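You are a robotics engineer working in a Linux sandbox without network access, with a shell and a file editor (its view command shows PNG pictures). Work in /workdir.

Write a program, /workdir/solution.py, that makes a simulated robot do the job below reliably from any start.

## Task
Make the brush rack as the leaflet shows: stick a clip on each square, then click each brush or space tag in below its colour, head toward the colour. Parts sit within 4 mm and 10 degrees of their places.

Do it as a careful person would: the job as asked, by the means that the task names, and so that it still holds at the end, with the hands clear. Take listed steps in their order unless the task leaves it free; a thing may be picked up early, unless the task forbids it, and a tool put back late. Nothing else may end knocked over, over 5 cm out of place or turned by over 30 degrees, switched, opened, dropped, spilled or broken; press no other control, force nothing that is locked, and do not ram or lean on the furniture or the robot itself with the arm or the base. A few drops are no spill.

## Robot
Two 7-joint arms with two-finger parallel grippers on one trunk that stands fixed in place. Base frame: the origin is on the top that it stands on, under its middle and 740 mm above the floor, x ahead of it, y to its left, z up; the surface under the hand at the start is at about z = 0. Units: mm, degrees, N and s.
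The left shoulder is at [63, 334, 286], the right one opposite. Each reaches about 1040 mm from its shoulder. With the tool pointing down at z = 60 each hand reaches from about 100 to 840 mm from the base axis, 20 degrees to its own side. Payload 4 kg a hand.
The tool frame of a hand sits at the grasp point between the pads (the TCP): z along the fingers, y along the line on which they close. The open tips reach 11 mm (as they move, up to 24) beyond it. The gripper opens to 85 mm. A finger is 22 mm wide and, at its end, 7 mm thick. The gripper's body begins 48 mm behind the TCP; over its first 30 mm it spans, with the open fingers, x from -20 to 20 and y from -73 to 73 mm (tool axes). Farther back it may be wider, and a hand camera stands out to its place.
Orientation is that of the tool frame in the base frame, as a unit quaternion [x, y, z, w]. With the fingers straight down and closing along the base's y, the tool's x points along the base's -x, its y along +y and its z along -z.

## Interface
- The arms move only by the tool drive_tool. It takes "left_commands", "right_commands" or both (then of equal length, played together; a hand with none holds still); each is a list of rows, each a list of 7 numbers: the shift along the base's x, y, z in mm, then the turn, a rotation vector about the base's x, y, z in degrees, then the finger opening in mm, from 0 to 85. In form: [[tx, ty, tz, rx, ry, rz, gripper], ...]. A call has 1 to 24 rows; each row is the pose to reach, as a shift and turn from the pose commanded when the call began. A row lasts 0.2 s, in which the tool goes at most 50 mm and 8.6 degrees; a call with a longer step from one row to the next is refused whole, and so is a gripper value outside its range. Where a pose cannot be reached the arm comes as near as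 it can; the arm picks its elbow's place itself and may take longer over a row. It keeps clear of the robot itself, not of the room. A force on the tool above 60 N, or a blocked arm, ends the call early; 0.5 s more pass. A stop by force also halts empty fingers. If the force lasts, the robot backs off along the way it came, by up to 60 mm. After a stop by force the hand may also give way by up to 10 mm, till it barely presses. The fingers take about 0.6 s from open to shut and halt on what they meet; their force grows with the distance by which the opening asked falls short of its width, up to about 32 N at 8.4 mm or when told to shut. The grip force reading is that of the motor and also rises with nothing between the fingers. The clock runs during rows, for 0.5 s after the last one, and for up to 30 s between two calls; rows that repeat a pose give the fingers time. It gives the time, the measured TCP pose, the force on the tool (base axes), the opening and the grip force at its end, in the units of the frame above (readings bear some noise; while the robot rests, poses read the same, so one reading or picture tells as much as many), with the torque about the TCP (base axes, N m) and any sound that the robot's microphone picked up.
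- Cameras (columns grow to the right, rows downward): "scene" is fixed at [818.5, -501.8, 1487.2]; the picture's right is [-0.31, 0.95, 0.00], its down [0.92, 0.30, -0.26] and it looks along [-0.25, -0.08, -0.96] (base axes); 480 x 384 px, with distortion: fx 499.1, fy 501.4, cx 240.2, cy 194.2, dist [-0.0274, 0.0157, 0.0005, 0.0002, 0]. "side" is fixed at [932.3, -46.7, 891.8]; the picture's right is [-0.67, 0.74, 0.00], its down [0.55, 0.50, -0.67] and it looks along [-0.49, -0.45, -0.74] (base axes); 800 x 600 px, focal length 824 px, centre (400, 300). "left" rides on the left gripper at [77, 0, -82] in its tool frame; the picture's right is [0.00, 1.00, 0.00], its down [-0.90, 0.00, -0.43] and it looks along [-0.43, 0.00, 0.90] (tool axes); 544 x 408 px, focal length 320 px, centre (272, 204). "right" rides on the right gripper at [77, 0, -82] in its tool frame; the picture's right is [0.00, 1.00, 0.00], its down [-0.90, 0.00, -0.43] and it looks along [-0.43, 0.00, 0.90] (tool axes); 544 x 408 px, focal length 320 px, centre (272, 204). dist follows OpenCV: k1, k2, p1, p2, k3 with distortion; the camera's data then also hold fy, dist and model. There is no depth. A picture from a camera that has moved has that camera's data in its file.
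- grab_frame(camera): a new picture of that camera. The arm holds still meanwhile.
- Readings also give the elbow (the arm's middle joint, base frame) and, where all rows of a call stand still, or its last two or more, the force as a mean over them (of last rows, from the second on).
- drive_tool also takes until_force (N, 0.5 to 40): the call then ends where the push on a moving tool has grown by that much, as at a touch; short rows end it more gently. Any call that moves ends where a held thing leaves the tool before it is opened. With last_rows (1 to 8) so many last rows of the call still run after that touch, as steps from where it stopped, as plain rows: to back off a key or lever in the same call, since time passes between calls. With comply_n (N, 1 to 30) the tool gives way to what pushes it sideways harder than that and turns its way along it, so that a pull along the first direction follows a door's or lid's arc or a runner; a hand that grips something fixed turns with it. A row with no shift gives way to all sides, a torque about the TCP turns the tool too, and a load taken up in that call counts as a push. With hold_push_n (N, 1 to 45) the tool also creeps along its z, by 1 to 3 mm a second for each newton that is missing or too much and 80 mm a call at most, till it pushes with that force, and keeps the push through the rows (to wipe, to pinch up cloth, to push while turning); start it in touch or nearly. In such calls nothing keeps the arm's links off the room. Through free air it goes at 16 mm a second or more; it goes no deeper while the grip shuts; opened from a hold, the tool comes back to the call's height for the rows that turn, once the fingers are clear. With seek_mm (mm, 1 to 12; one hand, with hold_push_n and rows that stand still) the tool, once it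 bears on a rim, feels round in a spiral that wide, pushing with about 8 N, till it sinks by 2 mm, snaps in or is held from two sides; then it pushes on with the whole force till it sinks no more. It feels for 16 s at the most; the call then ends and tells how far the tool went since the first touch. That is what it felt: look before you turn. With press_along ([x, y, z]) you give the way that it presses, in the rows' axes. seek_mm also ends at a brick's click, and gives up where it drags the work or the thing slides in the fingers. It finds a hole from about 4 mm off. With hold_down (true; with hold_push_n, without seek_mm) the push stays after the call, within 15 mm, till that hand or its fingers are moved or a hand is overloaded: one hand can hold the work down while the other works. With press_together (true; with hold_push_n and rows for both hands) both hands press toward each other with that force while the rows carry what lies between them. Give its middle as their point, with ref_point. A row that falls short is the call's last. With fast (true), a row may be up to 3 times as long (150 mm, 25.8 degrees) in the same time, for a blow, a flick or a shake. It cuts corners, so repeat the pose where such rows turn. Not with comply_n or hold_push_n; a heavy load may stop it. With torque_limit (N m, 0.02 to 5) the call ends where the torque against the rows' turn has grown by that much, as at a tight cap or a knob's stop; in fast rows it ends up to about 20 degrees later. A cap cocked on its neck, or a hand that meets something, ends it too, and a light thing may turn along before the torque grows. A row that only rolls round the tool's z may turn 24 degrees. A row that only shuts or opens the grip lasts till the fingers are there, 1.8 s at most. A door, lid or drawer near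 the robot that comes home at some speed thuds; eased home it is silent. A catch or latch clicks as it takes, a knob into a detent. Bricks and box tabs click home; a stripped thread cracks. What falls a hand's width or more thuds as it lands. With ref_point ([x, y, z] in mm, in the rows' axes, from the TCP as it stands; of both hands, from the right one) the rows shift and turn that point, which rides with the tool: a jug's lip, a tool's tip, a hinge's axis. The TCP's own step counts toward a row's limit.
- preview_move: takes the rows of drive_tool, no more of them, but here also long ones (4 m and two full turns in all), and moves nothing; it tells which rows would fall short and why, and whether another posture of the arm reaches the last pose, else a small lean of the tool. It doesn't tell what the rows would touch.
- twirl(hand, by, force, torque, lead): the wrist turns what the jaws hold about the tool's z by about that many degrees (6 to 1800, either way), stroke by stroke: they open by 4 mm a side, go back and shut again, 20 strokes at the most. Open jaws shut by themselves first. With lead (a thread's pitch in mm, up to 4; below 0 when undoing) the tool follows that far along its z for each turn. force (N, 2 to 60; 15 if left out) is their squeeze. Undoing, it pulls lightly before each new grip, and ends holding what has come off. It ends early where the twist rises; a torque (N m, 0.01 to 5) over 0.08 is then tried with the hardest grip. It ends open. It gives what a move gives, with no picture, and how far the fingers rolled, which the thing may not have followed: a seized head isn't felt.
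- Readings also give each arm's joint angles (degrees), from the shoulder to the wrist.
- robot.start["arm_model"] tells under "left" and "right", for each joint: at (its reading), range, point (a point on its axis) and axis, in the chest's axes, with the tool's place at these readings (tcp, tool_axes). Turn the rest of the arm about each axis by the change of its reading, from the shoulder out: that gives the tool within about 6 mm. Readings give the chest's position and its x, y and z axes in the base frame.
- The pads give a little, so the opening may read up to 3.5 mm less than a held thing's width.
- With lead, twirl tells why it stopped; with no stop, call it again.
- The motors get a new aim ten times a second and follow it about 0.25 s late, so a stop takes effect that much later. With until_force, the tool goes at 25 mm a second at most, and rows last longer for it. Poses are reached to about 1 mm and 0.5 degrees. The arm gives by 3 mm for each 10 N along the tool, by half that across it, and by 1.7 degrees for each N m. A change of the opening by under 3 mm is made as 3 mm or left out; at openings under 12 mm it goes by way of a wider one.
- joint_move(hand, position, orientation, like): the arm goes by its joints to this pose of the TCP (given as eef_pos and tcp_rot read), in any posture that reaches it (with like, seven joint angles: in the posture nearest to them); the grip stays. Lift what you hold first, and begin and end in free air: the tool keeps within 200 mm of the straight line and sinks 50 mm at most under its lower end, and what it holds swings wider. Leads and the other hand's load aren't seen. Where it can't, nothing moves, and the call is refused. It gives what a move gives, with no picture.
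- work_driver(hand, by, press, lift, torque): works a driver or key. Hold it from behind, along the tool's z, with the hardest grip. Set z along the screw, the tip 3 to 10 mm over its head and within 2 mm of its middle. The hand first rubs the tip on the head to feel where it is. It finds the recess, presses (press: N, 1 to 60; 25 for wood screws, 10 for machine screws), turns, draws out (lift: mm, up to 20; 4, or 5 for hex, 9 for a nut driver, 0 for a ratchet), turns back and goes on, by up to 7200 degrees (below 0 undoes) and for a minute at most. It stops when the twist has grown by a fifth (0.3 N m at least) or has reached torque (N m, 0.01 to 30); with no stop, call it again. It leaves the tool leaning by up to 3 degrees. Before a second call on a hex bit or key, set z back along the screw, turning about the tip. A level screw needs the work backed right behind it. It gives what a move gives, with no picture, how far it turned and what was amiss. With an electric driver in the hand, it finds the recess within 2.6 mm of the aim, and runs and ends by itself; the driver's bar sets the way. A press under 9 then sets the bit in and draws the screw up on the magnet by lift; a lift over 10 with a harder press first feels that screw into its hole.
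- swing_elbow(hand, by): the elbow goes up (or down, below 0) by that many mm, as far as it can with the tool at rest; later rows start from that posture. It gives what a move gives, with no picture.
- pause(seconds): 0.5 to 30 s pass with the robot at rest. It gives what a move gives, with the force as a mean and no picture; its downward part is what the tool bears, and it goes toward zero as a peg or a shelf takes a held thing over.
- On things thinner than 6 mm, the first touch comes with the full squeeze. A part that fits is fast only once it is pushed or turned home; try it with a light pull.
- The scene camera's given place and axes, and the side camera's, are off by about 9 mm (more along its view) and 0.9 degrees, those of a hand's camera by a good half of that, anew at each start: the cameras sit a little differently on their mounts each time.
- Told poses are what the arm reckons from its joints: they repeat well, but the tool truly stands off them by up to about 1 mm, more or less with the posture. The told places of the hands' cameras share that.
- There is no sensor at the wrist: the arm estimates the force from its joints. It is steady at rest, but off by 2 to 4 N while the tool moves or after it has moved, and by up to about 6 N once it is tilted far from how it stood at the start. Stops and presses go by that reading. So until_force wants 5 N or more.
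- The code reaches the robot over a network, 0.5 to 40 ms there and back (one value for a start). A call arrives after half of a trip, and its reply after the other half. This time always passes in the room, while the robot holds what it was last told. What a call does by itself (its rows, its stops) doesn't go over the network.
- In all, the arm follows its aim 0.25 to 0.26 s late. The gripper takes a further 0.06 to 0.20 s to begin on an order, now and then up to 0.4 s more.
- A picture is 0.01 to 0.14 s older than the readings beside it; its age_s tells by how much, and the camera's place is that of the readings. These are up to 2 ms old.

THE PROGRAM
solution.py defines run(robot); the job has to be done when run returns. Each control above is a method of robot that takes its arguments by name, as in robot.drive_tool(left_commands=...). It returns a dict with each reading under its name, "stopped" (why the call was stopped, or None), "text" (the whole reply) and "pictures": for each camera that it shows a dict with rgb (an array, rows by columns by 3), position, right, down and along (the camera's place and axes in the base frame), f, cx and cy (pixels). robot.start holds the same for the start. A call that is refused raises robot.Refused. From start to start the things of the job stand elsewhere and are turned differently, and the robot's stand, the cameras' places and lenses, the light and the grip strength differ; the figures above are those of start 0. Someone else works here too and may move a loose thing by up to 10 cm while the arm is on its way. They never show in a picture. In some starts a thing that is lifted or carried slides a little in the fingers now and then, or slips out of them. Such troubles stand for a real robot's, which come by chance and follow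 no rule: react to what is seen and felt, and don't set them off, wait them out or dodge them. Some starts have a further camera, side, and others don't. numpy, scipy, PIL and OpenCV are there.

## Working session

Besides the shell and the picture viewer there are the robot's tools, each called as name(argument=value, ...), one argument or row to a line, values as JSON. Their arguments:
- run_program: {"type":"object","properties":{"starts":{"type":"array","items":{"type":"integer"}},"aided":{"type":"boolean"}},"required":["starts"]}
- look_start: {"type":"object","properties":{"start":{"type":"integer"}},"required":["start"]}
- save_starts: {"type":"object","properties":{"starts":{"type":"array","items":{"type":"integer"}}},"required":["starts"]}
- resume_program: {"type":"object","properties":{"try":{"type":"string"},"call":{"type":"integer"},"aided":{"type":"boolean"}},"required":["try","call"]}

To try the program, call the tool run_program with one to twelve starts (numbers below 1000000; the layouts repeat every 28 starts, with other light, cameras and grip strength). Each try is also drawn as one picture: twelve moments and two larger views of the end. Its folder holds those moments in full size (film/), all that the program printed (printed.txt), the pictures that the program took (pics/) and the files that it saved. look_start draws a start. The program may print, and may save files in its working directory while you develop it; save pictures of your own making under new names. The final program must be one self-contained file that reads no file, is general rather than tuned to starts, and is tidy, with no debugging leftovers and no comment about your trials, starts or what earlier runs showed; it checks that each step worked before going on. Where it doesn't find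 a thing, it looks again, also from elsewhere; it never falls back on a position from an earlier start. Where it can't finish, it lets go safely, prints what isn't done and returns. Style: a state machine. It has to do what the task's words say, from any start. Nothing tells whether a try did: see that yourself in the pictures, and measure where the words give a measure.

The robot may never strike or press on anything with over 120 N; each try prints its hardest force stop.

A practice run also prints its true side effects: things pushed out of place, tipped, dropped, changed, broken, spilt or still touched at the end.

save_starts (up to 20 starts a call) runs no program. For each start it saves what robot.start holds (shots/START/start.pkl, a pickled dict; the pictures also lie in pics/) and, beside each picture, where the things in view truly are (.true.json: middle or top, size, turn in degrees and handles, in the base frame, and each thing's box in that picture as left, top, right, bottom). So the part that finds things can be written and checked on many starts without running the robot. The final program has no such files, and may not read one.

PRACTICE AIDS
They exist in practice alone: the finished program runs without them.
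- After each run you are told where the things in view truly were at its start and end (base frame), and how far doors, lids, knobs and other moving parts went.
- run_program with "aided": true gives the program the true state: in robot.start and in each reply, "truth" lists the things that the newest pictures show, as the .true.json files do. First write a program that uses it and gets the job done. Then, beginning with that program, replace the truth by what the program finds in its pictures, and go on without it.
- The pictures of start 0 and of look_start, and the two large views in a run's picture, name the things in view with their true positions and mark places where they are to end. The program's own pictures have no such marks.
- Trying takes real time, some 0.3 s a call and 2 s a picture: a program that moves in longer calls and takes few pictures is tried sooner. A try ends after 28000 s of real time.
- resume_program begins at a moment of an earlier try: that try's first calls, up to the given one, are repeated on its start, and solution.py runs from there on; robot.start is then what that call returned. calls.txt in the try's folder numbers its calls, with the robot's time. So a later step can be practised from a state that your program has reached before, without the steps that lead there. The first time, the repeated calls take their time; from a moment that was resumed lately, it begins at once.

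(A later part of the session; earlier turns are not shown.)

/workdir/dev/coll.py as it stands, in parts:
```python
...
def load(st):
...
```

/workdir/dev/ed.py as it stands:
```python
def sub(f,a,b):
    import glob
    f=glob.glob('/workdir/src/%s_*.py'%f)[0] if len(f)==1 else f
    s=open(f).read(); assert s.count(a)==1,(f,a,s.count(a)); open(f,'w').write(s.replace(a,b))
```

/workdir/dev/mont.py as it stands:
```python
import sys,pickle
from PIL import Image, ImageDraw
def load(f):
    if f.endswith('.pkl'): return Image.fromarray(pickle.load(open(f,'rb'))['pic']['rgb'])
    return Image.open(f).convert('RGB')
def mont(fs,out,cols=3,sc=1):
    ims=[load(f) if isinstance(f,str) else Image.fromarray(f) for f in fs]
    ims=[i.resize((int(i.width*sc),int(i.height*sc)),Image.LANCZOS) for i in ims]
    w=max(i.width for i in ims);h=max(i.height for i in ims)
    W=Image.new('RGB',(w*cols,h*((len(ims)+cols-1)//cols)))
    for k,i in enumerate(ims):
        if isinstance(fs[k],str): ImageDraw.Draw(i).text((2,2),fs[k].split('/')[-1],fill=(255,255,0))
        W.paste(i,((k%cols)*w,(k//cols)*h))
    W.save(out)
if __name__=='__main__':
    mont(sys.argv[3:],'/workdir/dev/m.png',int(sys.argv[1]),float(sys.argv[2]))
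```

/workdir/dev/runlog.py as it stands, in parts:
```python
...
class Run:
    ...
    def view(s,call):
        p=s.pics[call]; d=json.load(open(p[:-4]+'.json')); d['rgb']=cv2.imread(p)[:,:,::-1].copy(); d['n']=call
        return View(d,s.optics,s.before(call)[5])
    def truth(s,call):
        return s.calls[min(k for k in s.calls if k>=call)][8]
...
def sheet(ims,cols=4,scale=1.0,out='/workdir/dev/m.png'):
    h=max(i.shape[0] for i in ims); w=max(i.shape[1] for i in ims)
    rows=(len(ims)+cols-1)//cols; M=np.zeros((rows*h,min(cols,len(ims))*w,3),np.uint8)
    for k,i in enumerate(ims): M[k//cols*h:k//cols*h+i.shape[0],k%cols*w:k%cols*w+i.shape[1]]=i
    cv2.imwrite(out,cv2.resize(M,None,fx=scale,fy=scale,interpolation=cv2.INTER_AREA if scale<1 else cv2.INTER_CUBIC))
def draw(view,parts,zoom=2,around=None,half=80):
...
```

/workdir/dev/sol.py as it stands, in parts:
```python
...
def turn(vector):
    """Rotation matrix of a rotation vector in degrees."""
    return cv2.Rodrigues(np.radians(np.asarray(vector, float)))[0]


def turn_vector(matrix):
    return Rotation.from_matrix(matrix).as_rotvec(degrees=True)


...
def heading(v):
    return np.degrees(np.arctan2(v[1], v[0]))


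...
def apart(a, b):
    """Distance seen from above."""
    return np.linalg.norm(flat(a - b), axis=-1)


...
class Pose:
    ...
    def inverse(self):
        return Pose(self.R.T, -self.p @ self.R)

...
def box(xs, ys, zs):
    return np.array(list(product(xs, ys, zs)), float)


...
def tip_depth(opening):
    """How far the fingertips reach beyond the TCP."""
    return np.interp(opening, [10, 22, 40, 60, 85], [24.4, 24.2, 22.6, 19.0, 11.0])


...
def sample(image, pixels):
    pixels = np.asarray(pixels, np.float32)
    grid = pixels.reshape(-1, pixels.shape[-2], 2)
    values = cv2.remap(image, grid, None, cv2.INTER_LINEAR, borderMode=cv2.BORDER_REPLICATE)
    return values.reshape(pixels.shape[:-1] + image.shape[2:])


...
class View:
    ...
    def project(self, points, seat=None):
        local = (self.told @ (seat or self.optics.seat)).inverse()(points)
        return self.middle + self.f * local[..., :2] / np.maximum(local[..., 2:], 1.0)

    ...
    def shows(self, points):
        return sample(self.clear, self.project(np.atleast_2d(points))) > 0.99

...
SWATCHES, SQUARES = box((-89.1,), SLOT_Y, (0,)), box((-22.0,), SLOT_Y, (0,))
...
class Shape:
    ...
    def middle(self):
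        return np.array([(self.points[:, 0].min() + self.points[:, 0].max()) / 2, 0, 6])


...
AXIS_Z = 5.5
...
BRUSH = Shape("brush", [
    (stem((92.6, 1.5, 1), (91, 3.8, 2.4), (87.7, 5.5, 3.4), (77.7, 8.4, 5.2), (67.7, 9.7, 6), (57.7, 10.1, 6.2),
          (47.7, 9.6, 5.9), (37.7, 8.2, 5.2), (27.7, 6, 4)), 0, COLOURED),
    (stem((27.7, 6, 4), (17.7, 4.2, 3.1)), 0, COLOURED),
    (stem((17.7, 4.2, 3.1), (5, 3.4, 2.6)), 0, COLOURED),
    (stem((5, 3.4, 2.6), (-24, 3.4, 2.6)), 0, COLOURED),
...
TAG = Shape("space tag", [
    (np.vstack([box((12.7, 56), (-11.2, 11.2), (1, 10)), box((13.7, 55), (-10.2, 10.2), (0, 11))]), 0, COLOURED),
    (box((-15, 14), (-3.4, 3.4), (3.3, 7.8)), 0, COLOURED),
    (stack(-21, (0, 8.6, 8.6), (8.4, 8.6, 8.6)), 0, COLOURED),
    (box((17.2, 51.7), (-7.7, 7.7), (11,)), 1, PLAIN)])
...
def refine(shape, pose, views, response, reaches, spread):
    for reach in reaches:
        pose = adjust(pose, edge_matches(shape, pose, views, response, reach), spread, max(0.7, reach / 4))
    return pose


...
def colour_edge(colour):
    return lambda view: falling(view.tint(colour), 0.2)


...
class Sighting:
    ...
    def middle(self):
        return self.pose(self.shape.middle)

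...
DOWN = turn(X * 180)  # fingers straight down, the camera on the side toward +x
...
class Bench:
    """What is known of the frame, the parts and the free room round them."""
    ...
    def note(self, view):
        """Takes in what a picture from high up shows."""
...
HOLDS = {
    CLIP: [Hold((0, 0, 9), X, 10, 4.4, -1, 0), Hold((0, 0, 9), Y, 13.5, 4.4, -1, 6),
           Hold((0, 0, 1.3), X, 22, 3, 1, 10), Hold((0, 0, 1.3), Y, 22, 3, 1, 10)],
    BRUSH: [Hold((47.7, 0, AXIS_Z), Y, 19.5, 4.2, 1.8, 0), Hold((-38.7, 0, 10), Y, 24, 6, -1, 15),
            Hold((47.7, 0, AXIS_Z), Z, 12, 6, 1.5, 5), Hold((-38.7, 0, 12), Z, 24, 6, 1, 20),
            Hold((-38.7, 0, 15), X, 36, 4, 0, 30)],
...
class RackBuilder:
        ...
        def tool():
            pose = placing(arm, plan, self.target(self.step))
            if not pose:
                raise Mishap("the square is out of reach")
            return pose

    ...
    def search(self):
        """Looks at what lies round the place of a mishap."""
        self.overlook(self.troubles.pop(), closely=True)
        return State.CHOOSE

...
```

```bash
cd /workdir/dev; cat > t34.py <<'E'
from runlog import *
n,st,a,b,x,y=map(int,sys.argv[1:7]); R=Run(n,st); last=None
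for k,c in R.calls.items():
    if a<=k<=b and c[8]:
        T=[(t['name'].split()[-1],t['centre'],t['yaw'],t['tilt']) for t in c[8] if 'centre' in t and abs(t['centre'][1]-y)<12 and abs(t['centre'][0]-x)<35 and 'frame' not in t['name']]
        print(k,c[3],c[4],c[5],T if T!=last else ''); last=T
E
python t34.py 49 108 593 622 315 -633; grep -n "(5, None)" ../runs/049_start108/printed.txt; python t34.py 49 53 668 684 315 -541; grep -c "heard: pop" ../runs/0{36,37,40,41,49}_*/printed.txt | grep -v ":0"; cat ../runs/0{36,37,40,41,49}_*/printed.txt | grep -o "heard: [a-z, ]*" | sort | uniq -c
```

```text
593 [333.5, -633.4, 109.8] [-1.2, 0.7, -1.0] 18.9 [('clip', [310.0, -634.0, 24.0], -90.0, 0), ('brush', [302.0, -632.0, 96.0], 90.0, 9)]
595 [358.0, -633.8, 86.2] [-2.8, 1.0, 0.4] 18.9 [('clip', [310.0, -634.0, 24.0], -90.0, 0), ('brush', [327.0, -632.0, 73.0], 89.0, 9)]
596 [358.9, -633.5, 45.1] [-2.7, -1.8, 1.6] 18.9 [('clip', [310.0, -633.0, 25.0], -89.0, 8), ('brush', [328.0, -632.0, 32.0], 89.0, 9)]
597 [358.9, -633.5, 45.0] [-2.8, -1.8, 0.6] 29.2 [('clip', [310.0, -633.0, 25.0], -89.0, 7), ('brush', [328.0, -631.0, 31.0], 92.0, 7)]
598 [358.9, -633.8, 84.6] [-1.9, 1.7, 0.3] 29.2 
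599 [358.8, -633.9, 84.6] [-1.7, 1.8, 0.4] 0.0 
600 [318.4, -628.6, 96.6] [-1.6, -0.2, -0.1] 0.0 
602 [324.3, -633.8, 84.4] [-2.2, -0.3, 1.5] 0.0 
603 [324.1, -633.5, 53.1] [-1.9, 1.4, 1.3] 0.0 
604 [324.4, -633.8, 51.3] [-1.8, 1.5, 3.3] 0.0 [('clip', [310.0, -633.0, 25.0], -89.0, 7), ('brush', [328.0, -632.0, 30.0], 92.0, 6)]
605 [324.6, -633.9, 51.0] [-2.6, 2.5, 8.5] 0.0 [('clip', [310.0, -633.0, 25.0], -89.0, 7), ('brush', [328.0, -632.0, 30.0], 92.0, 7)]
606 [324.6, -634.0, 50.9] [-1.8, 3.0, 10.6] 0.0 
607 [324.4, -634.2, 50.4] [-2.6, 3.3, 13.5] 0.0 [('clip', [310.0, -633.0, 25.0], -89.0, 7), ('brush', [328.0, -632.0, 29.0], 92.0, 6)]
608 [323.9, -633.7, 84.8] [-0.9, 0.6, 0.6] 0.0 [('clip', [310.0, -633.0, 25.0], -89.0, 7), ('brush', [328.0, -632.0, 30.0], 92.0, 7)]
609 [309.0, -633.9, 84.3] [-1.2, -0.4, -0.6] 0.0 
610 [309.0, -633.7, 57.7] [-1.7, 1.2, 0.9] 0.0 
611 [309.3, -633.9, 56.3] [-1.8, 1.4, 3.0] 0.0 
612 [309.3, -634.0, 56.2] [-2.4, 2.0, 5.7] 0.0 
613 [309.3, -634.0, 56.0] [-3.2, 3.0, 10.2] 0.0 [('clip', [310.0, -633.0, 25.0], -89.0, 6), ('brush', [328.0, -632.0, 30.0], 92.0, 6)]
614 [309.3, -634.0, 55.8] [-4.0, 4.0, 14.9] 0.0 
615 [309.6, -634.2, 55.7] [-4.7, 4.8, 19.4] 0.0 
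616 [309.6, -634.2, 55.6] [-5.5, 5.7, 23.9] 0.0 
617 [309.6, -634.3, 55.5] [-6.2, 6.5, 28.4] 0.0 
618 [308.8, -633.4, 84.5] [-1.5, 1.1, 1.2] 0.0 [('clip', [310.0, -633.0, 25.0], -89.0, 7), ('brush', [328.0, -632.0, 30.0], 92.0, 7)]
619 [317.9, -628.7, 96.5] [-1.7, 0.9, 1.5] 0.0 
621 [317.9, -628.5, 96.4] [-1.8, 0.9, 1.7] 85.3 
622 [269.0, -469.2, 117.6] [-1.8, -0.2, -0.2] 85.3 
58:#265 t427 INSPECT (5, None)
60:#270 t435 GRASP (5, None)
62:#276 t447 PLACE (5, None)
63:#284 t458 FASTEN (5, None)
668 [328.7, -539.9, 50.1] [-0.7, 0.4, 9.1] 0.0 [('clip', [312.0, -541.0, 24.0], -89.0, 0), ('brush', [330.0, -542.0, 29.0], 90.0, 1)]
669 [328.7, -539.9, 49.9] [-0.4, 1.3, 13.5] 0.0 
670 [328.4, -539.6, 49.2] [-1.8, 1.4, 16.3] 0.0 [('clip', [312.0, -541.0, 24.0], -90.0, 0), ('brush', [330.0, -542.0, 29.0], 89.0, 0)]
671 [327.9, -540.2, 84.2] [-0.3, -1.9, -2.2] 0.0 [('clip', [312.0, -541.0, 24.0], -89.0, 0), ('brush', [330.0, -541.0, 29.0], 90.0, 0)]
672 [313.0, -539.5, 84.5] [0.7, -3.8, -0.5] 0.0 
673 [313.3, -539.5, 57.5] [0.0, -1.7, 0.8] 0.0 
674 [313.4, -539.4, 55.2] [-0.7, -1.1, 0.8] 0.0 
675 [313.5, -539.6, 54.1] [0.6, -1.1, 4.4] 0.0 
676 [313.6, -539.7, 54.0] [-0.4, -0.4, 9.4] 0.0 
677 [313.8, -539.9, 54.0] [-0.6, -0.2, 11.7] 0.0 
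678 [313.9, -540.0, 53.9] [-0.1, 0.5, 16.6] 0.0 
679 [314.0, -540.1, 53.9] [-0.8, 1.2, 21.4] 0.0 
680 [314.0, -540.1, 53.8] [-1.7, 1.8, 26.6] 0.0 
681 [314.0, -540.0, 53.8] [-2.8, 0.9, 31.2] 0.0 [('clip', [313.0, -541.0, 24.0], -89.0, 0), ('brush', [330.0, -541.0, 29.0], 90.0, 0)]
682 [313.3, -539.1, 85.3] [0.5, -1.8, -1.8] 0.0 [('clip', [312.0, -541.0, 24.0], -89.0, 0), ('brush', [330.0, -541.0, 29.0], 90.0, 0)]
683 [320.6, -535.9, 96.3] [-1.2, -0.5, -1.1] 0.0 
../runs/049_start53/printed.txt:1
      1 heard: pop
    341 heard: snap
```

```bash
cd /workdir/dev; python - <<'E'
from runlog import *
R=Run(49,108); ims=[]
ks=[k for k in R.pics if 595<k<622]+[k for k in R.pics if k>835][-6:-2]
for k in ks:
    v=R.view(k)
    ims.append(draw(v,[],3,np.array([325,-633,22.]),85))
sheet(ims,3,0.9)
E
```

```text
(no output)
```

View /workdir/dev/m.png

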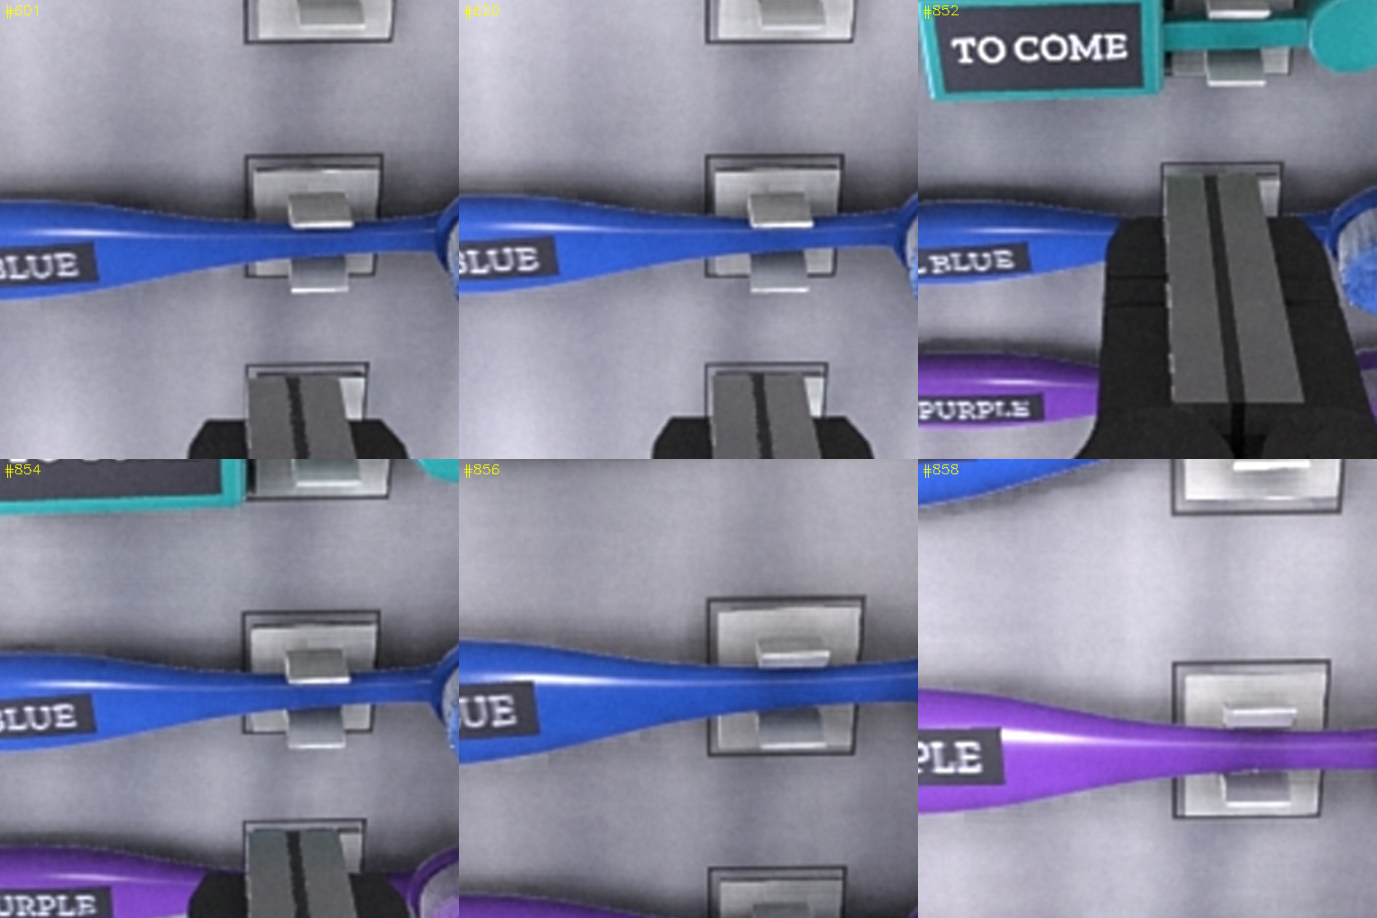

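```bash
cd /workdir/dev; cat > t35.py <<'E'
from runlog import *
from multiprocessing import Pool
def job(d):
    n,st=d.split('/')[-1].split('_start'); R=Run(int(n),st); txt=open(d+'/printed.txt').read(); out=[]
    for m in re.finditer(r'#(\d+) t\d+ PLACE \((\d), \d\)\n(?:     .*\n)*#(\d+) t\d+ FASTEN.*\n     #\d+ verify \[(.*?)\] head (\S+)',txt):
        a,slot,b=int(m[1]),int(m[2]),int(m[3]); k=max(k for k in R.pics if a<k<b); v=R.view(k)
        shape=TAG if slot in (1,4) else BRUSH; h=HOLDS[shape][0]
        held=Pose(DOWN,np.zeros(3)); held.p=Z*(tip_depth(h.width)-h.bite)-DOWN@h.point
        seen=v.tool.inverse()@refine(shape,v.tool@held,[v],colour_edge(R.colours[slot]),(14,8,4,3,2),(3,3,1,3,3,3))
        clip=re.findall(r'FASTEN \(%d, None\)\n.*\n(?:.*\n)*?     #\d+ verify \[(.*?)\]'%slot,txt)
        cy=float(clip[-1].split()[1]) if clip else np.nan
        def cl(c):
            p=R.frame(SQUARES[slot]); T=[t for t in R.truth(c) if 'clip' in t['name']]; return min(T,key=lambda t:apart(np.array(t['centre']),p))
        c0,c1=cl(k),cl(b)
        out.append((int(n),int(st),slot,k,-seen((0,0,AXIS_Z))[1],*turn_vector(seen.R@held.R.T),cy,float(m[4].split()[0]),float(m[4].split()[1]),float(m[5]),c1['centre'][1]-c0['centre'][1],c1['tilt'],seen((0,0,AXIS_Z))[0]-held((0,0,AXIS_Z))[0]))
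    return out
if __name__=='__main__':
    cv2.setNumThreads(1)
    ds=sorted(sum((glob.glob('/workdir/runs/%03d_*'%n) for n in map(int,sys.argv[1:])),[])); ds=[d for d in ds if d[-11:]!='041_start53']
    A=np.array(sum(Pool(2).map(job,ds,1),[])); np.save('place.npy',A)
    print('run start slot call | necky rx ry rz | clipy | laid x y head | clip dy tilt | seen dx')
    for nm,S in (('brush',~np.isin(A[:,2],(1,4))),('tag',np.isin(A[:,2],(1,4)))):
        B=A[S]; print(nm,len(B),'mean',np.nanmean(B[:,4:],0),'sd',np.nanstd(B[:,4:],0))
    print(A[(abs(A[:,4]-A[:,8])>1.2)|(A[:,13]>1)|(abs(A[:,10])>1.5)])
E
OMP_NUM_THREADS=1 python t35.py 36 37 40 41 49
```

```text
run start slot call | necky rx ry rz | clipy | laid x y head | clip dy tilt | seen dx
brush 255 mean [ 0.61  4.34 -3.91  0.75 -0.15 -0.22  0.5  -0.1   0.01  0.03 -5.2 ] sd [1.09 5.45 8.35 1.42 0.59 0.45 0.56 0.76 0.34 0.44 7.19]
tag 85 mean [-0.05  0.05 -0.88  0.12 -0.12 -0.11  0.5  -0.65  0.05  0.   -1.1 ] sd [0.35 0.62 0.84 0.34 0.62 0.42 0.61 0.85 0.34 0.   0.9 ]
[[ 36.    14.     0.   ...   1.     0.    -1.66]
 [ 36.    14.     3.   ...   0.     0.    -1.6 ]
 [ 36.    19.     3.   ...   0.     0.   -12.3 ]
 ...
 [ 49.   230.     6.   ...   0.     0.   -16.46]
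 [ 49.    53.     6.   ...  -1.     0.     0.22]
 [ 49.    53.     7.   ...   0.     0.   -14.85]]
```

```bash
cd /workdir/dev; python - <<'E'
from ed import sub
sub('t35.py',"held=Pose(DOWN,np.zeros(3)); held.p=Z*(tip_depth(h.width)-h.bite)-DOWN@h.point","Q=DOWN@turn(Z*(0 if v.tool.R[0,0]>0 else 180)); held=Pose(Q,np.zeros(3)); held.p=Z*(tip_depth(h.width)-h.bite)-Q@h.point")
sub('t35.py',"[0]-held((0,0,AXIS_Z))[0]))","[0]-held((0,0,AXIS_Z))[0],np.sign(v.tool.R[0,0])))")
sub('t35.py',"-seen((0,0,AXIS_Z))[1]","-seen((0,0,AXIS_Z))[1]*np.sign(v.tool.R[0,0])")
sub('t35.py',"    cv2.setNumThreads(1)\n","    cv2.setNumThreads(1); np.set_printoptions(threshold=99999,precision=1)\n")
E
OMP_NUM_THREADS=1 python t35.py 36 37 40 41 49 | head -30; python - <<'E'
from runlog import *
R=Run(49,108); txt=open(R.dir+'/printed.txt').read(); ims=[]
for m in re.finditer(r'#(\d+) t\d+ PLACE \((\d), \d\)\n(?:     .*\n)*#(\d+) t\d+ FASTEN',txt):
    a,slot,b=map(int,m.groups()); k=max(k for k in R.pics if a<k<b); v=R.view(k)
    shape=TAG if slot in (1,4) else BRUSH; h=HOLDS[shape][0]
    Q=DOWN@turn(Z*(0 if v.tool.R[0,0]>0 else 180)); held=Pose(Q,np.zeros(3)); held.p=Z*(tip_depth(h.width)-h.bite)-Q@h.point
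    seen=refine(shape,v.tool@held,[v],colour_edge(R.colours[slot]),(14,8,4,3,2),(3,3,1,3,3,3))
    if slot in (0,1,3,5): ims.append(draw(v,[(shape,v.tool@held),(shape,seen)],2))
sheet(ims,2,0.7)
E
```

```text
run start slot call | necky rx ry rz | clipy | laid x y head | clip dy tilt | seen dx
brush 255 mean [ 0.   1.  -0.8  0.1 -0.1 -0.2  0.5 -0.1  0.   0.  -0.4  0.4] sd [0.4 2.1 1.1 0.4 0.6 0.5 0.6 0.8 0.3 0.4 0.7 0.9]
tag 85 mean [ 0.1  0.1 -0.8  0.1 -0.1 -0.1  0.5 -0.7  0.   0.  -0.5  0.3] sd [0.3 0.5 0.7 0.2 0.6 0.4 0.6 0.8 0.3 0.  1.  0.9]
[[  36.    14.     0.   443.     0.1    2.5   -0.3    0.1    1.2   -0.9    2.5   -0.2    1.     0.    -1.7    1. ]
 [  36.    14.     3.   529.    -0.4    3.    -1.    -0.4    1.2    0.4    2.1    0.8    0.     0.    -1.6    1. ]
 [  36.    14.     6.   647.    -1.     0.3   -1.9   -1.1    0.3   -0.1    0.7    1.1    0.     0.     0.2   -1. ]
 [  36.    19.     5.   550.     0.3    4.2   -0.7    0.2   -1.    -0.2   -0.4   -0.3    0.     0.    -0.2    1. ]
 [  36.    19.     7.   649.     0.1    1.1   -0.6   -0.    -1.4   -0.6   -0.6   -0.4    0.     0.     0.1    1. ]
 [  36.    24.     2.   473.     0.4    1.4   -0.     0.5   -0.9   -0.9   -0.2   -0.     0.     0.    -0.     1. ]
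 [  36.     5.     0.   378.    -0.2    1.     0.8   -0.5    1.7    0.7    2.4    0.1    0.     0.    -0.7    1. ]
 [  36.     5.     6.   589.    -0.1    0.5   -0.6   -0.4    1.5    0.6    2.1    0.5    0.     0.     0.4    1. ]
 [  36.     5.     7.   645.     0.5    0.8   -1.1    0.6   -0.3   -1.     1.8   -0.7    2.     0.    -0.    -1. ]
 [  36.     5.     1.   684.    -0.2    0.4   -0.2    0.     0.9    0.8    2.1   -0.8    0.     0.     0.1   -1. ]
 [  36.     5.     4.   726.     0.1    0.6   -1.4   -0.3    0.9    0.2    1.7   -0.2    0.     0.    -0.9    1. ]
 [  36.     8.     0.   378.     0.    -0.3   -1.    -0.    -1.     0.3   -2.1   -0.8   -2.     0.    -0.8   -1. ]
 [  36.     8.     7.   689.     0.6    0.9   -0.3    0.4   -0.8   -0.4   -0.2   -0.2    0.     0.    -0.7    1. ]
 [  37.    21.     2.   419.     0.1   -1.1   -0.8   -0.2   -1.8   -1.1    0.4    0.1    0.     0.     0.5   -1. ]
 [  37.    21.     6.   627.     0.2    0.1   -1.4    0.    -1.    -0.3   -0.1    0.2    0.     0.    -0.3   -1. ]
 [  37.    21.     7.   700.     0.1   -0.8   -0.9   -0.    -1.4   -0.1    0.6    0.     1.     0.    -0.1   -1. ]
 [  37.     3.     0.   395.     0.2    0.4   -2.    -0.1   -1.2    0.6   -0.4    0.3    0.     0.    -1.2   -1. ]
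 [  37.     7.     2.   492.     0.7    0.3   -0.8    0.4   -0.7   -1.3    1.6   -0.7    0.     0.     0.4   -1. ]
 [  37.     7.     3.   535.    -0.3   -1.    -0.6    0.1   -0.8    0.1    1.7    0.     0.     0.     0.2    1. ]
 [  40.    10.     5.   698.     0.    -0.8   -2.8   -0.2   -1.3   -0.1   -0.7    0.2    0.     0.    -1.2   -1. ]
 [  40.    10.     7.   861.     0.6   -1.9   -0.7    0.6   -0.8   -0.1   -0.3   -1.1    0.     0.    -1.     1. ]
 [  40.    10.     4.  1093.     0.2    0.1   -1.2    0.1   -1.1   -0.2   -0.7    0.     0.     0.    -1.     1. ]
 [  40.    12.     1.   994.     0.3    1.9   -0.3    0.2   -1.9   -0.4    1.8   -1.6    1.     0.     0.6   -1. ]
 [  40.    13.     5.   671.     0.7    1.3   -0.7    0.5   -0.8   -0.8    0.9   -0.3    0.     0.    -1.1    1. ]
 [  40.    16.     5.   663.    -0.4    3.    -0.5   -0.1    0.9   -0.5    1.    -0.3    0.     0.    -0.9    1. ]
 [  40.    16.     7.   859.    -0.4    0.5    0.5   -0.2    1.    -0.3    1.6   -0.8    0.     0.    -0.7    1. ]
 [  40.    17.     0.   569.    -0.1    0.1   -0.4    0.3    1.1   -0.3    1.8   -3.3    0.     0.    -0.7    1. ]
```

View /workdir/dev/m.png

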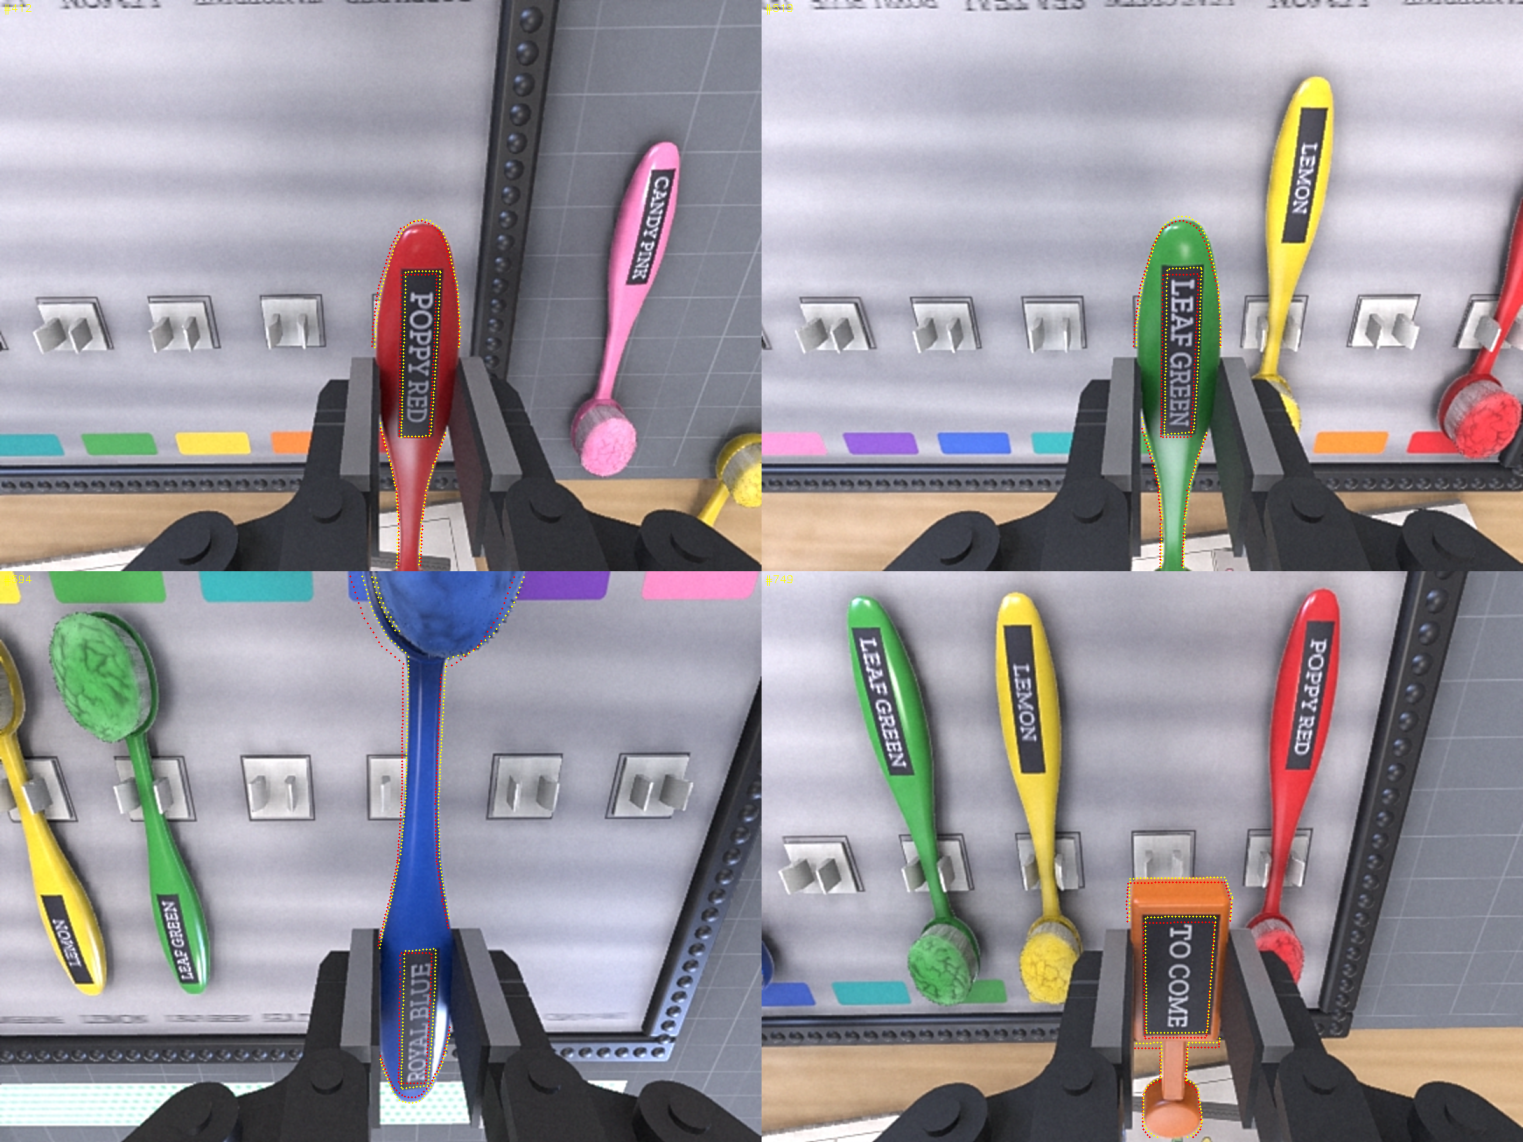

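```bash
cd /workdir/dev; python - <<'E'
import numpy as np
np.set_printoptions(precision=2,suppress=True,linewidth=200)
A=np.load('place.npy')
print('run start slot call | necky rx ry rz | clipy | laid x y head | clip dy tilt | seen dx flip')
print(A[(A[:,13]>0)|(abs(A[:,5])>6)|(abs(A[:,12])>1.5)|(abs(A[:,4])>1.1)|(abs(A[:,6])>4)])
ok=~np.isnan(A[:,8]); B=A[ok]
M=np.c_[B[:,4],B[:,8],B[:,15],np.ones(len(B))]
for nm,c in (('clip dy',12),('laid y',10)):
    k=np.linalg.lstsq(M,B[:,c],rcond=None)[0]; print(nm,'~ neck, clip, flip, 1',k,'resid',(B[:,c]-M@k).std())
print('clip y per run sd of means',np.std([B[(B[:,0]==r)&(B[:,1]==s),8].mean() for r,s in set(map(tuple,B[:,:2]))]))
print('moved clips',np.mean(B[:,12]!=0))
E
grep -A3 "FASTEN (5, None)" ../runs/049_start108/printed.txt | cut -c1-120; grep -A2 "FASTEN (., None)" ../runs/036_start5/printed.txt | grep verify | cut -c1-60 | paste - -
```

```text
run start slot call | necky rx ry rz | clipy | laid x y head | clip dy tilt | seen dx flip
[[ 36.    19.     6.   606.    -1.04  -1.42  -1.37  -1.09  -0.4   -1.3   -0.8   -0.5   -2.     0.     0.03  -1.  ]
 [ 36.     5.     7.   645.     0.5    0.76  -1.13   0.65  -0.3   -1.     1.8   -0.7    2.     0.    -0.    -1.  ]
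 [ 36.     8.     0.   378.     0.05  -0.29  -0.97  -0.04  -1.     0.3   -2.1   -0.8   -2.     0.    -0.75  -1.  ]
 [ 37.     1.     3.   465.    -0.31   6.24  -1.02  -0.51   0.7   -0.2    0.8    0.2    0.     0.    -1.21   1.  ]
 [ 37.     2.     0.   365.    -0.65  -0.3   -1.11  -0.78   0.3   -0.6   -0.5   -0.4   -2.     0.    -0.8   -1.  ]
 [ 37.     9.     3.   454.     0.04   7.69  -3.03   0.02  -0.1    0.6    0.2    0.2    0.     0.    -0.92   1.  ]
 [ 40.    10.     3.   578.    -0.1   -0.47  -1.23   0.02   0.6   -0.5   -0.2    0.6   -2.     0.    -1.45   1.  ]
 [ 40.    12.     0.   641.     0.27   7.33  -3.89   0.61  -0.1   -1.     0.8   -0.4    0.     0.    -1.11   1.  ]
 [ 40.    12.     2.   718.    -0.15   3.    -4.58   0.03  -0.7    0.     0.1   -0.1    0.     0.    -0.05   1.  ]
 [ 40.    12.     6.   895.    -0.66   8.38  -3.67  -0.35   0.3   -0.1    0.8   -1.5    0.     0.    -0.58   1.  ]
 [ 40.    16.     3.   502.    -0.26   6.03  -0.82   0.03   0.2   -0.3    0.6   -0.1    0.     0.    -1.08   1.  ]
 [ 41.    48.     3.   549.     0.29   6.42  -3.51   0.41   0.6   -0.2    1.6   -0.5    0.     0.    -0.79   1.  ]
 [ 41.    48.     4.   811.     0.18   0.38  -2.14   0.2   -1.1   -0.7    1.6   -1.9    2.     0.    -2.15   1.  ]
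 [ 41.    49.     5.   614.    -0.12   7.15   1.93  -0.43  -0.6   -0.2    0.1    0.3    0.     0.    -1.46   1.  ]
 [ 49.   108.     5.   594.     0.79   7.34  -2.15   0.7   -0.2   -1.1    2.2    1.5    1.     7.     1.09  -1.  ]
 [ 49.   118.     2.   506.    -0.68  -2.24   9.01   0.    -0.3   -0.9    0.6    0.1    0.     0.    -3.44   1.  ]
 [ 49.    53.     3.   554.    -0.32   6.92  -0.07  -0.3    0.6   -0.1    1.1   -0.3    0.     0.    -0.32   1.  ]
 [ 49.    53.     5.   614.    -0.01   7.98   0.41  -0.04  -0.3   -0.1    0.3   -0.4    0.     0.    -0.2    1.  ]]
clip dy ~ neck, clip, flip, 1 [ 0.18 -0.09  0.01 -0.01] resid 0.33277329639919123
laid y ~ neck, clip, flip, 1 [ 0.22  0.61 -0.01  0.58] resid 0.43898107722620805
clip y per run sd of means 0.32931865932378446
moved clips 0.06470588235294118
#284 t458 FASTEN (5, None)
     #287 verify [-0.6 -0.1  0. ] head 0.2 tilt 0.0 s 0.44
     #300 verify [-0.7 -0.2  0. ] head -0.2 tilt 0.0 s 0.44
#300 t473 INSPECT (6, None)
     #50 verify [0.7 1.3 0. ] head -0.8 tilt 0.0 s 0.50	     #65 verify [0.7 1.7 0. ] head 0.3 tilt 0.0 s 0.47
     #89 verify [0.3 1.4 0. ] head 0.4 tilt 0.0 s 0.48	     #103 verify [0.3 0.9 0. ] head -0.6 tilt 0.0 s 0.49
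     #140 verify [ 0.4 -0.6  0. ] head 0.0 tilt 0.0 s 0.50	     #154 verify [ 0.4 -0.6  0. ] head -0.3 tilt 0.0 s 0.50
     #190 verify [0.4 0.2 0. ] head 0.6 tilt 0.0 s 0.46	     #203 verify [ 0.4 -0.1  0. ] head -0.3 tilt 0.0 s 0.47
     #226 verify [0.1 1.1 0. ] head -0.0 tilt 0.0 s 0.48	     #239 verify [0.  0.9 0. ] head -0.5 tilt 0.0 s 0.45
     #279 verify [0.4 0.5 0. ] head -0.1 tilt 0.0 s 0.45	     #291 verify [0.6 0.6 0. ] head 0.1 tilt 0.0 s 0.46
     #312 verify [0.4 1.5 0. ] head 0.5 tilt 0.0 s 0.46	     #324 verify [0.4 1.5 0. ] head 0.2 tilt 0.0 s 0.43
     #347 verify [ 0.7 -0.3  0. ] head 0.8 tilt 0.0 s 0.47	     #359 verify [ 0.8 -0.3  0. ] head 0.8 tilt 0.0 s 0.47
```

```bash
cd /workdir/dev; grep -E "SURVEY|leads" ../runs/049_start195/printed.txt | cut -c1-420 | head -4; grep -B3 -m3 "can't get" ../runs/049_start195/printed.txt | cut -c1-60 | grep "^#"; cat > t36.py <<'E'
from runlog import *
n,st=map(int,sys.argv[1:3]); R=Run(n,st); txt=open(R.dir+'/printed.txt').read()
m=re.search(r'#(\d+) t\d+ SURVEY.*\n.*\n#(\d+)',txt); a,b=int(m[1]),int(m[2])
B=Bench(R.home,R.colours,Pose(*R.log['leaflet'])); V=[R.view(k) for k in R.pics if a<k<=b]
for v in V: B.note(v)
T=[t for t in R.truth(a) if 'centre' in t]
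for l in sorted(B.leads,key=lambda l:-l.score):
    d=min(apart(np.array(t['centre']),l.middle) for t in T if l.shape.name in t['name'])
    if d>8: print('false?',l.shape.name,l.colour,l.middle.round(),'%.2f'%l.score)
ims=[draw(v,[(l.shape,l.pose) for l in B.leads],1) for v in V[1:4]]+[cv2.cvtColor(np.clip(v.saturation*640,0,255).astype(np.uint8),cv2.COLOR_GRAY2BGR) for v in V[1:4]]
sheet(ims,3,0.95)
E
python t36.py 49 195
```

```text
#17 t42 SURVEY (0, None)
     leads b0:0.97 b6:0.96 b5:0.96 s4:0.92 b7:0.90 s1:0.87 b2:0.87 b3:0.85 s1:0.70 s1:0.63 s1:0.60 c:0.58 c:0.58 s1:0.58 s1:0.57 c:0.57 b1:0.57 c:0.55 c:0.55 c:0.54 s1:0.53 c:0.51 c:0.51 b1:0.37 c:0.24 c:0.23
#370 t689 SURVEY (6, None)
     leads s4:1.02 s1:0.98 b0:0.97 b6:0.96 b5:0.96 b7:0.90 b2:0.88 b3:0.86 s1:0.70 s1:0.63 s1:0.60 b1:0.60 s1:0.58 s1:0.58 b1:0.56 s1:0.56 s1:0.55 s1:0.53 b1:0.53 s1:0.51 s1:0.50 c:0.27 c:0.27 c:0.27 c:0.27 c:0.27 c:0.26 c:0.26 c:0.26 c:0.26 c:0.25 c:0.25 c:0.25 c:0.25 c:0.25 c:0.25 c:0.25 c:0.24 c:0.24 c:0.24 c:0.24 c:0.24 c:0.24 c:0.24 c:0.23 c:0.23 c:0.23 c:0.23 c:0.22
#254 t462 INSPECT (4, None)
#259 t469 GRASP (4, None)
#335 t592 INSPECT (6, None)
#340 t600 GRASP (6, None)
#346 t614 INSPECT (6, None)
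#351 t636 GRASP (6, None)
false? brush 7 [ 311. -906.   27.] 0.90
false? space tag 1 [ 201. -876.   19.] 0.70
false? space tag 1 [ 553. -919.   13.] 0.63
false? space tag 1 [  556. -1120.    13.] 0.60
false? space tag 1 [ 335. -112.   13.] 0.58
false? space tag 1 [ 194. -579.   13.] 0.57
false? brush 1 [ 551. -709.   23.] 0.57
false? space tag 1 [  502. -1121.    19.] 0.53
false? brush 1 [ 158. -315.   26.] 0.37
false? clip None [ 492. -465.   14.] 0.24
false? clip None [ 522. -662.   14.] 0.23
```

View /workdir/dev/m.png

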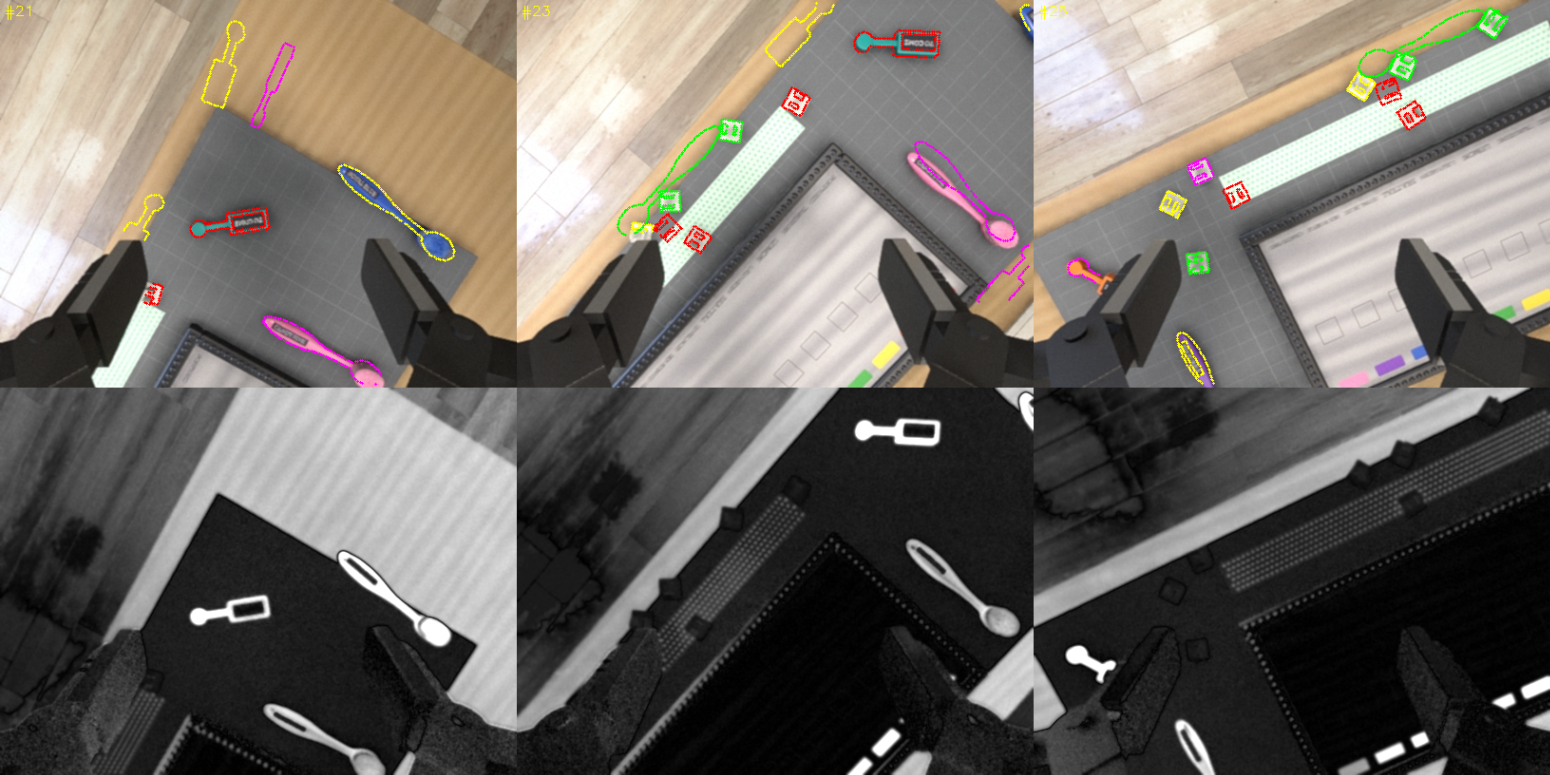

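```bash
cd /workdir/dev; cat > t37.py <<'E'
from runlog import *
def hs(c): return '%.2f/%3.0f'%(np.linalg.norm(c),heading(c))
for d in sorted(glob.glob('/workdir/runs/049_*')+glob.glob('/workdir/runs/041_*')):
    if d.endswith('041_start53'): continue
    n,st=d.split('/')[-1].split('_start'); R=Run(int(n),st); txt=open(d+'/printed.txt').read()
    m=re.search(r'#(\d+) t\d+ SURVEY.*\n.*\n#(\d+)',txt); a,b=int(m[1]),int(m[2])
    C=[R.view(k) for k in R.pics if k<=a]; V=[R.view(k) for k in R.pics if a<k<=b]
    P=R.home(SWATCHES[1]+box((-3,0,3),(-10,0,10),(0,)))
    sw=[np.median(sample(v.chroma,v.project(P)),0) for v in C if v.shows(P).all()]
    raw=[np.median(sample(v.picture['rgb'],v.project(P))[:,0]) for v in C if v.shows(P).all()]
    t=[t for t in R.truth(a) if 'tag' in t['name']][0]; P=np.array(t['centre'])+box(np.arange(-30,31),np.arange(-30,31),(0,))
    S=np.vstack([sample(v.chroma,v.project(P))[v.shows(P)] for v in V]); S=S[abs(heading(S.T)-25)<12]; S=S[np.argsort(-np.linalg.norm(S,axis=1))[:600]]
    P=R.home(box((-170,-160),np.arange(-300,301,10),(-17,))); W=np.vstack([sample(v.chroma,v.project(P))[v.shows(P)] for v in C])
    print(st.ljust(4),'used',hs(R.colours[1]),'max',hs(max(sw,key=np.linalg.norm)),'R %d..%d'%(min(raw),max(raw)),'tag',hs(np.median(S,0)),'table',hs(np.median(W,0)),'p95 %.2f'%np.percentile(np.linalg.norm(W,axis=1),95),'yellow',hs(R.colours[2]),'pink',hs(R.colours[7]))
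E
python t37.py; python t36.py 49 197 | head -8
```

```text
38   used 0.49/ 31 max 0.59/ 25 R 230..255 tag 0.48/ 28 table 0.30/ 36 p95 0.33 yellow 0.48/ 65 pink 0.32/-28
47   used 0.59/ 23 max 0.66/ 25 R 216..248 tag 0.40/ 23 table 0.32/ 35 p95 0.34 yellow 0.57/ 52 pink 0.34/-26
48   used 0.59/ 24 max 0.65/ 25 R 225..255 tag 0.55/ 24 table 0.33/ 34 p95 0.35 yellow 0.58/ 52 pink 0.35/-24
49   used 0.60/ 24 max 0.65/ 25 R 207..232 tag 0.54/ 24 table 0.31/ 35 p95 0.33 yellow 0.59/ 52 pink 0.36/-22
50   used 0.59/ 23 max 0.65/ 24 R 170..207 tag 0.59/ 22 table 0.29/ 35 p95 0.32 yellow 0.58/ 52 pink 0.34/-25
54   used 0.58/ 23 max 0.67/ 26 R 195..234 tag 0.51/ 24 table 0.35/ 35 p95 0.39 yellow 0.58/ 53 pink 0.32/-21
55   used 0.53/ 28 max 0.57/ 29 R 237..255 tag 0.55/ 28 table 0.32/ 35 p95 0.34 yellow 0.52/ 58 pink 0.32/-27
108  used 0.56/ 26 max 0.63/ 30 R 234..255 tag 0.53/ 25 table 0.29/ 36 p95 0.32 yellow 0.58/ 57 pink 0.33/-27
110  used 0.58/ 23 max 0.67/ 25 R 166..193 tag 0.51/ 20 table 0.32/ 34 p95 0.34 yellow 0.57/ 52 pink 0.35/-25
118  used 0.58/ 23 max 0.67/ 25 R 190..217 tag 0.56/ 25 table 0.30/ 35 p95 0.33 yellow 0.58/ 52 pink 0.35/-24
150  used 0.60/ 23 max 0.66/ 24 R 171..206 tag 0.55/ 26 table 0.32/ 35 p95 0.35 yellow 0.58/ 51 pink 0.34/-23
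183  used 0.52/ 28 max 0.60/ 25 R 242..255 tag 0.51/ 25 table 0.30/ 37 p95 0.33 yellow 0.52/ 62 pink 0.31/-33
195  used 0.48/ 27 max 0.59/ 30 R 234..255 tag 0.52/ 26 table 0.31/ 37 p95 0.33 yellow 0.49/ 59 pink 0.32/-25
197  used 0.47/ 32 max 0.57/ 25 R 254..255 tag 0.58/ 25 table 0.30/ 36 p95 0.33 yellow 0.49/ 64 pink 0.26/-38
212  used 0.59/ 25 max 0.67/ 27 R 222..255 tag 0.60/ 23 table 0.31/ 37 p95 0.33 yellow 0.58/ 53 pink 0.34/-23
222  used 0.53/ 23 max 0.65/ 27 R 200..216 tag 0.46/ 20 table 0.30/ 36 p95 0.33 yellow 0.54/ 53 pink 0.32/-25
230  used 0.61/ 24 max 0.68/ 26 R 215..231 tag 0.57/ 25 table 0.31/ 35 p95 0.33 yellow 0.59/ 52 pink 0.33/-23
234  used 0.54/ 22 max 0.68/ 26 R 183..230 tag 0.58/ 23 table 0.31/ 36 p95 0.35 yellow 0.53/ 51 pink 0.33/-26
53   used 0.62/ 25 max 0.67/ 28 R 219..254 tag 0.59/ 26 table 0.32/ 36 p95 0.34 yellow 0.61/ 53 pink 0.34/-25
false? brush 2 [ 321. -952.   27.] 0.91
false? brush 7 [ 310. -894.   26.] 0.86
false? space tag 1 [ 473. -217.   19.] 0.77
false? space tag 1 [ 197. -852.   13.] 0.76
false? space tag 6 [ 366. -341.   19.] 0.74
false? brush 1 [ 551. -434.   26.] 0.64
false? space tag 1 [ 561. -916.   13.] 0.62
false? space tag 1 [ 179. -559.   13.] 0.56
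```

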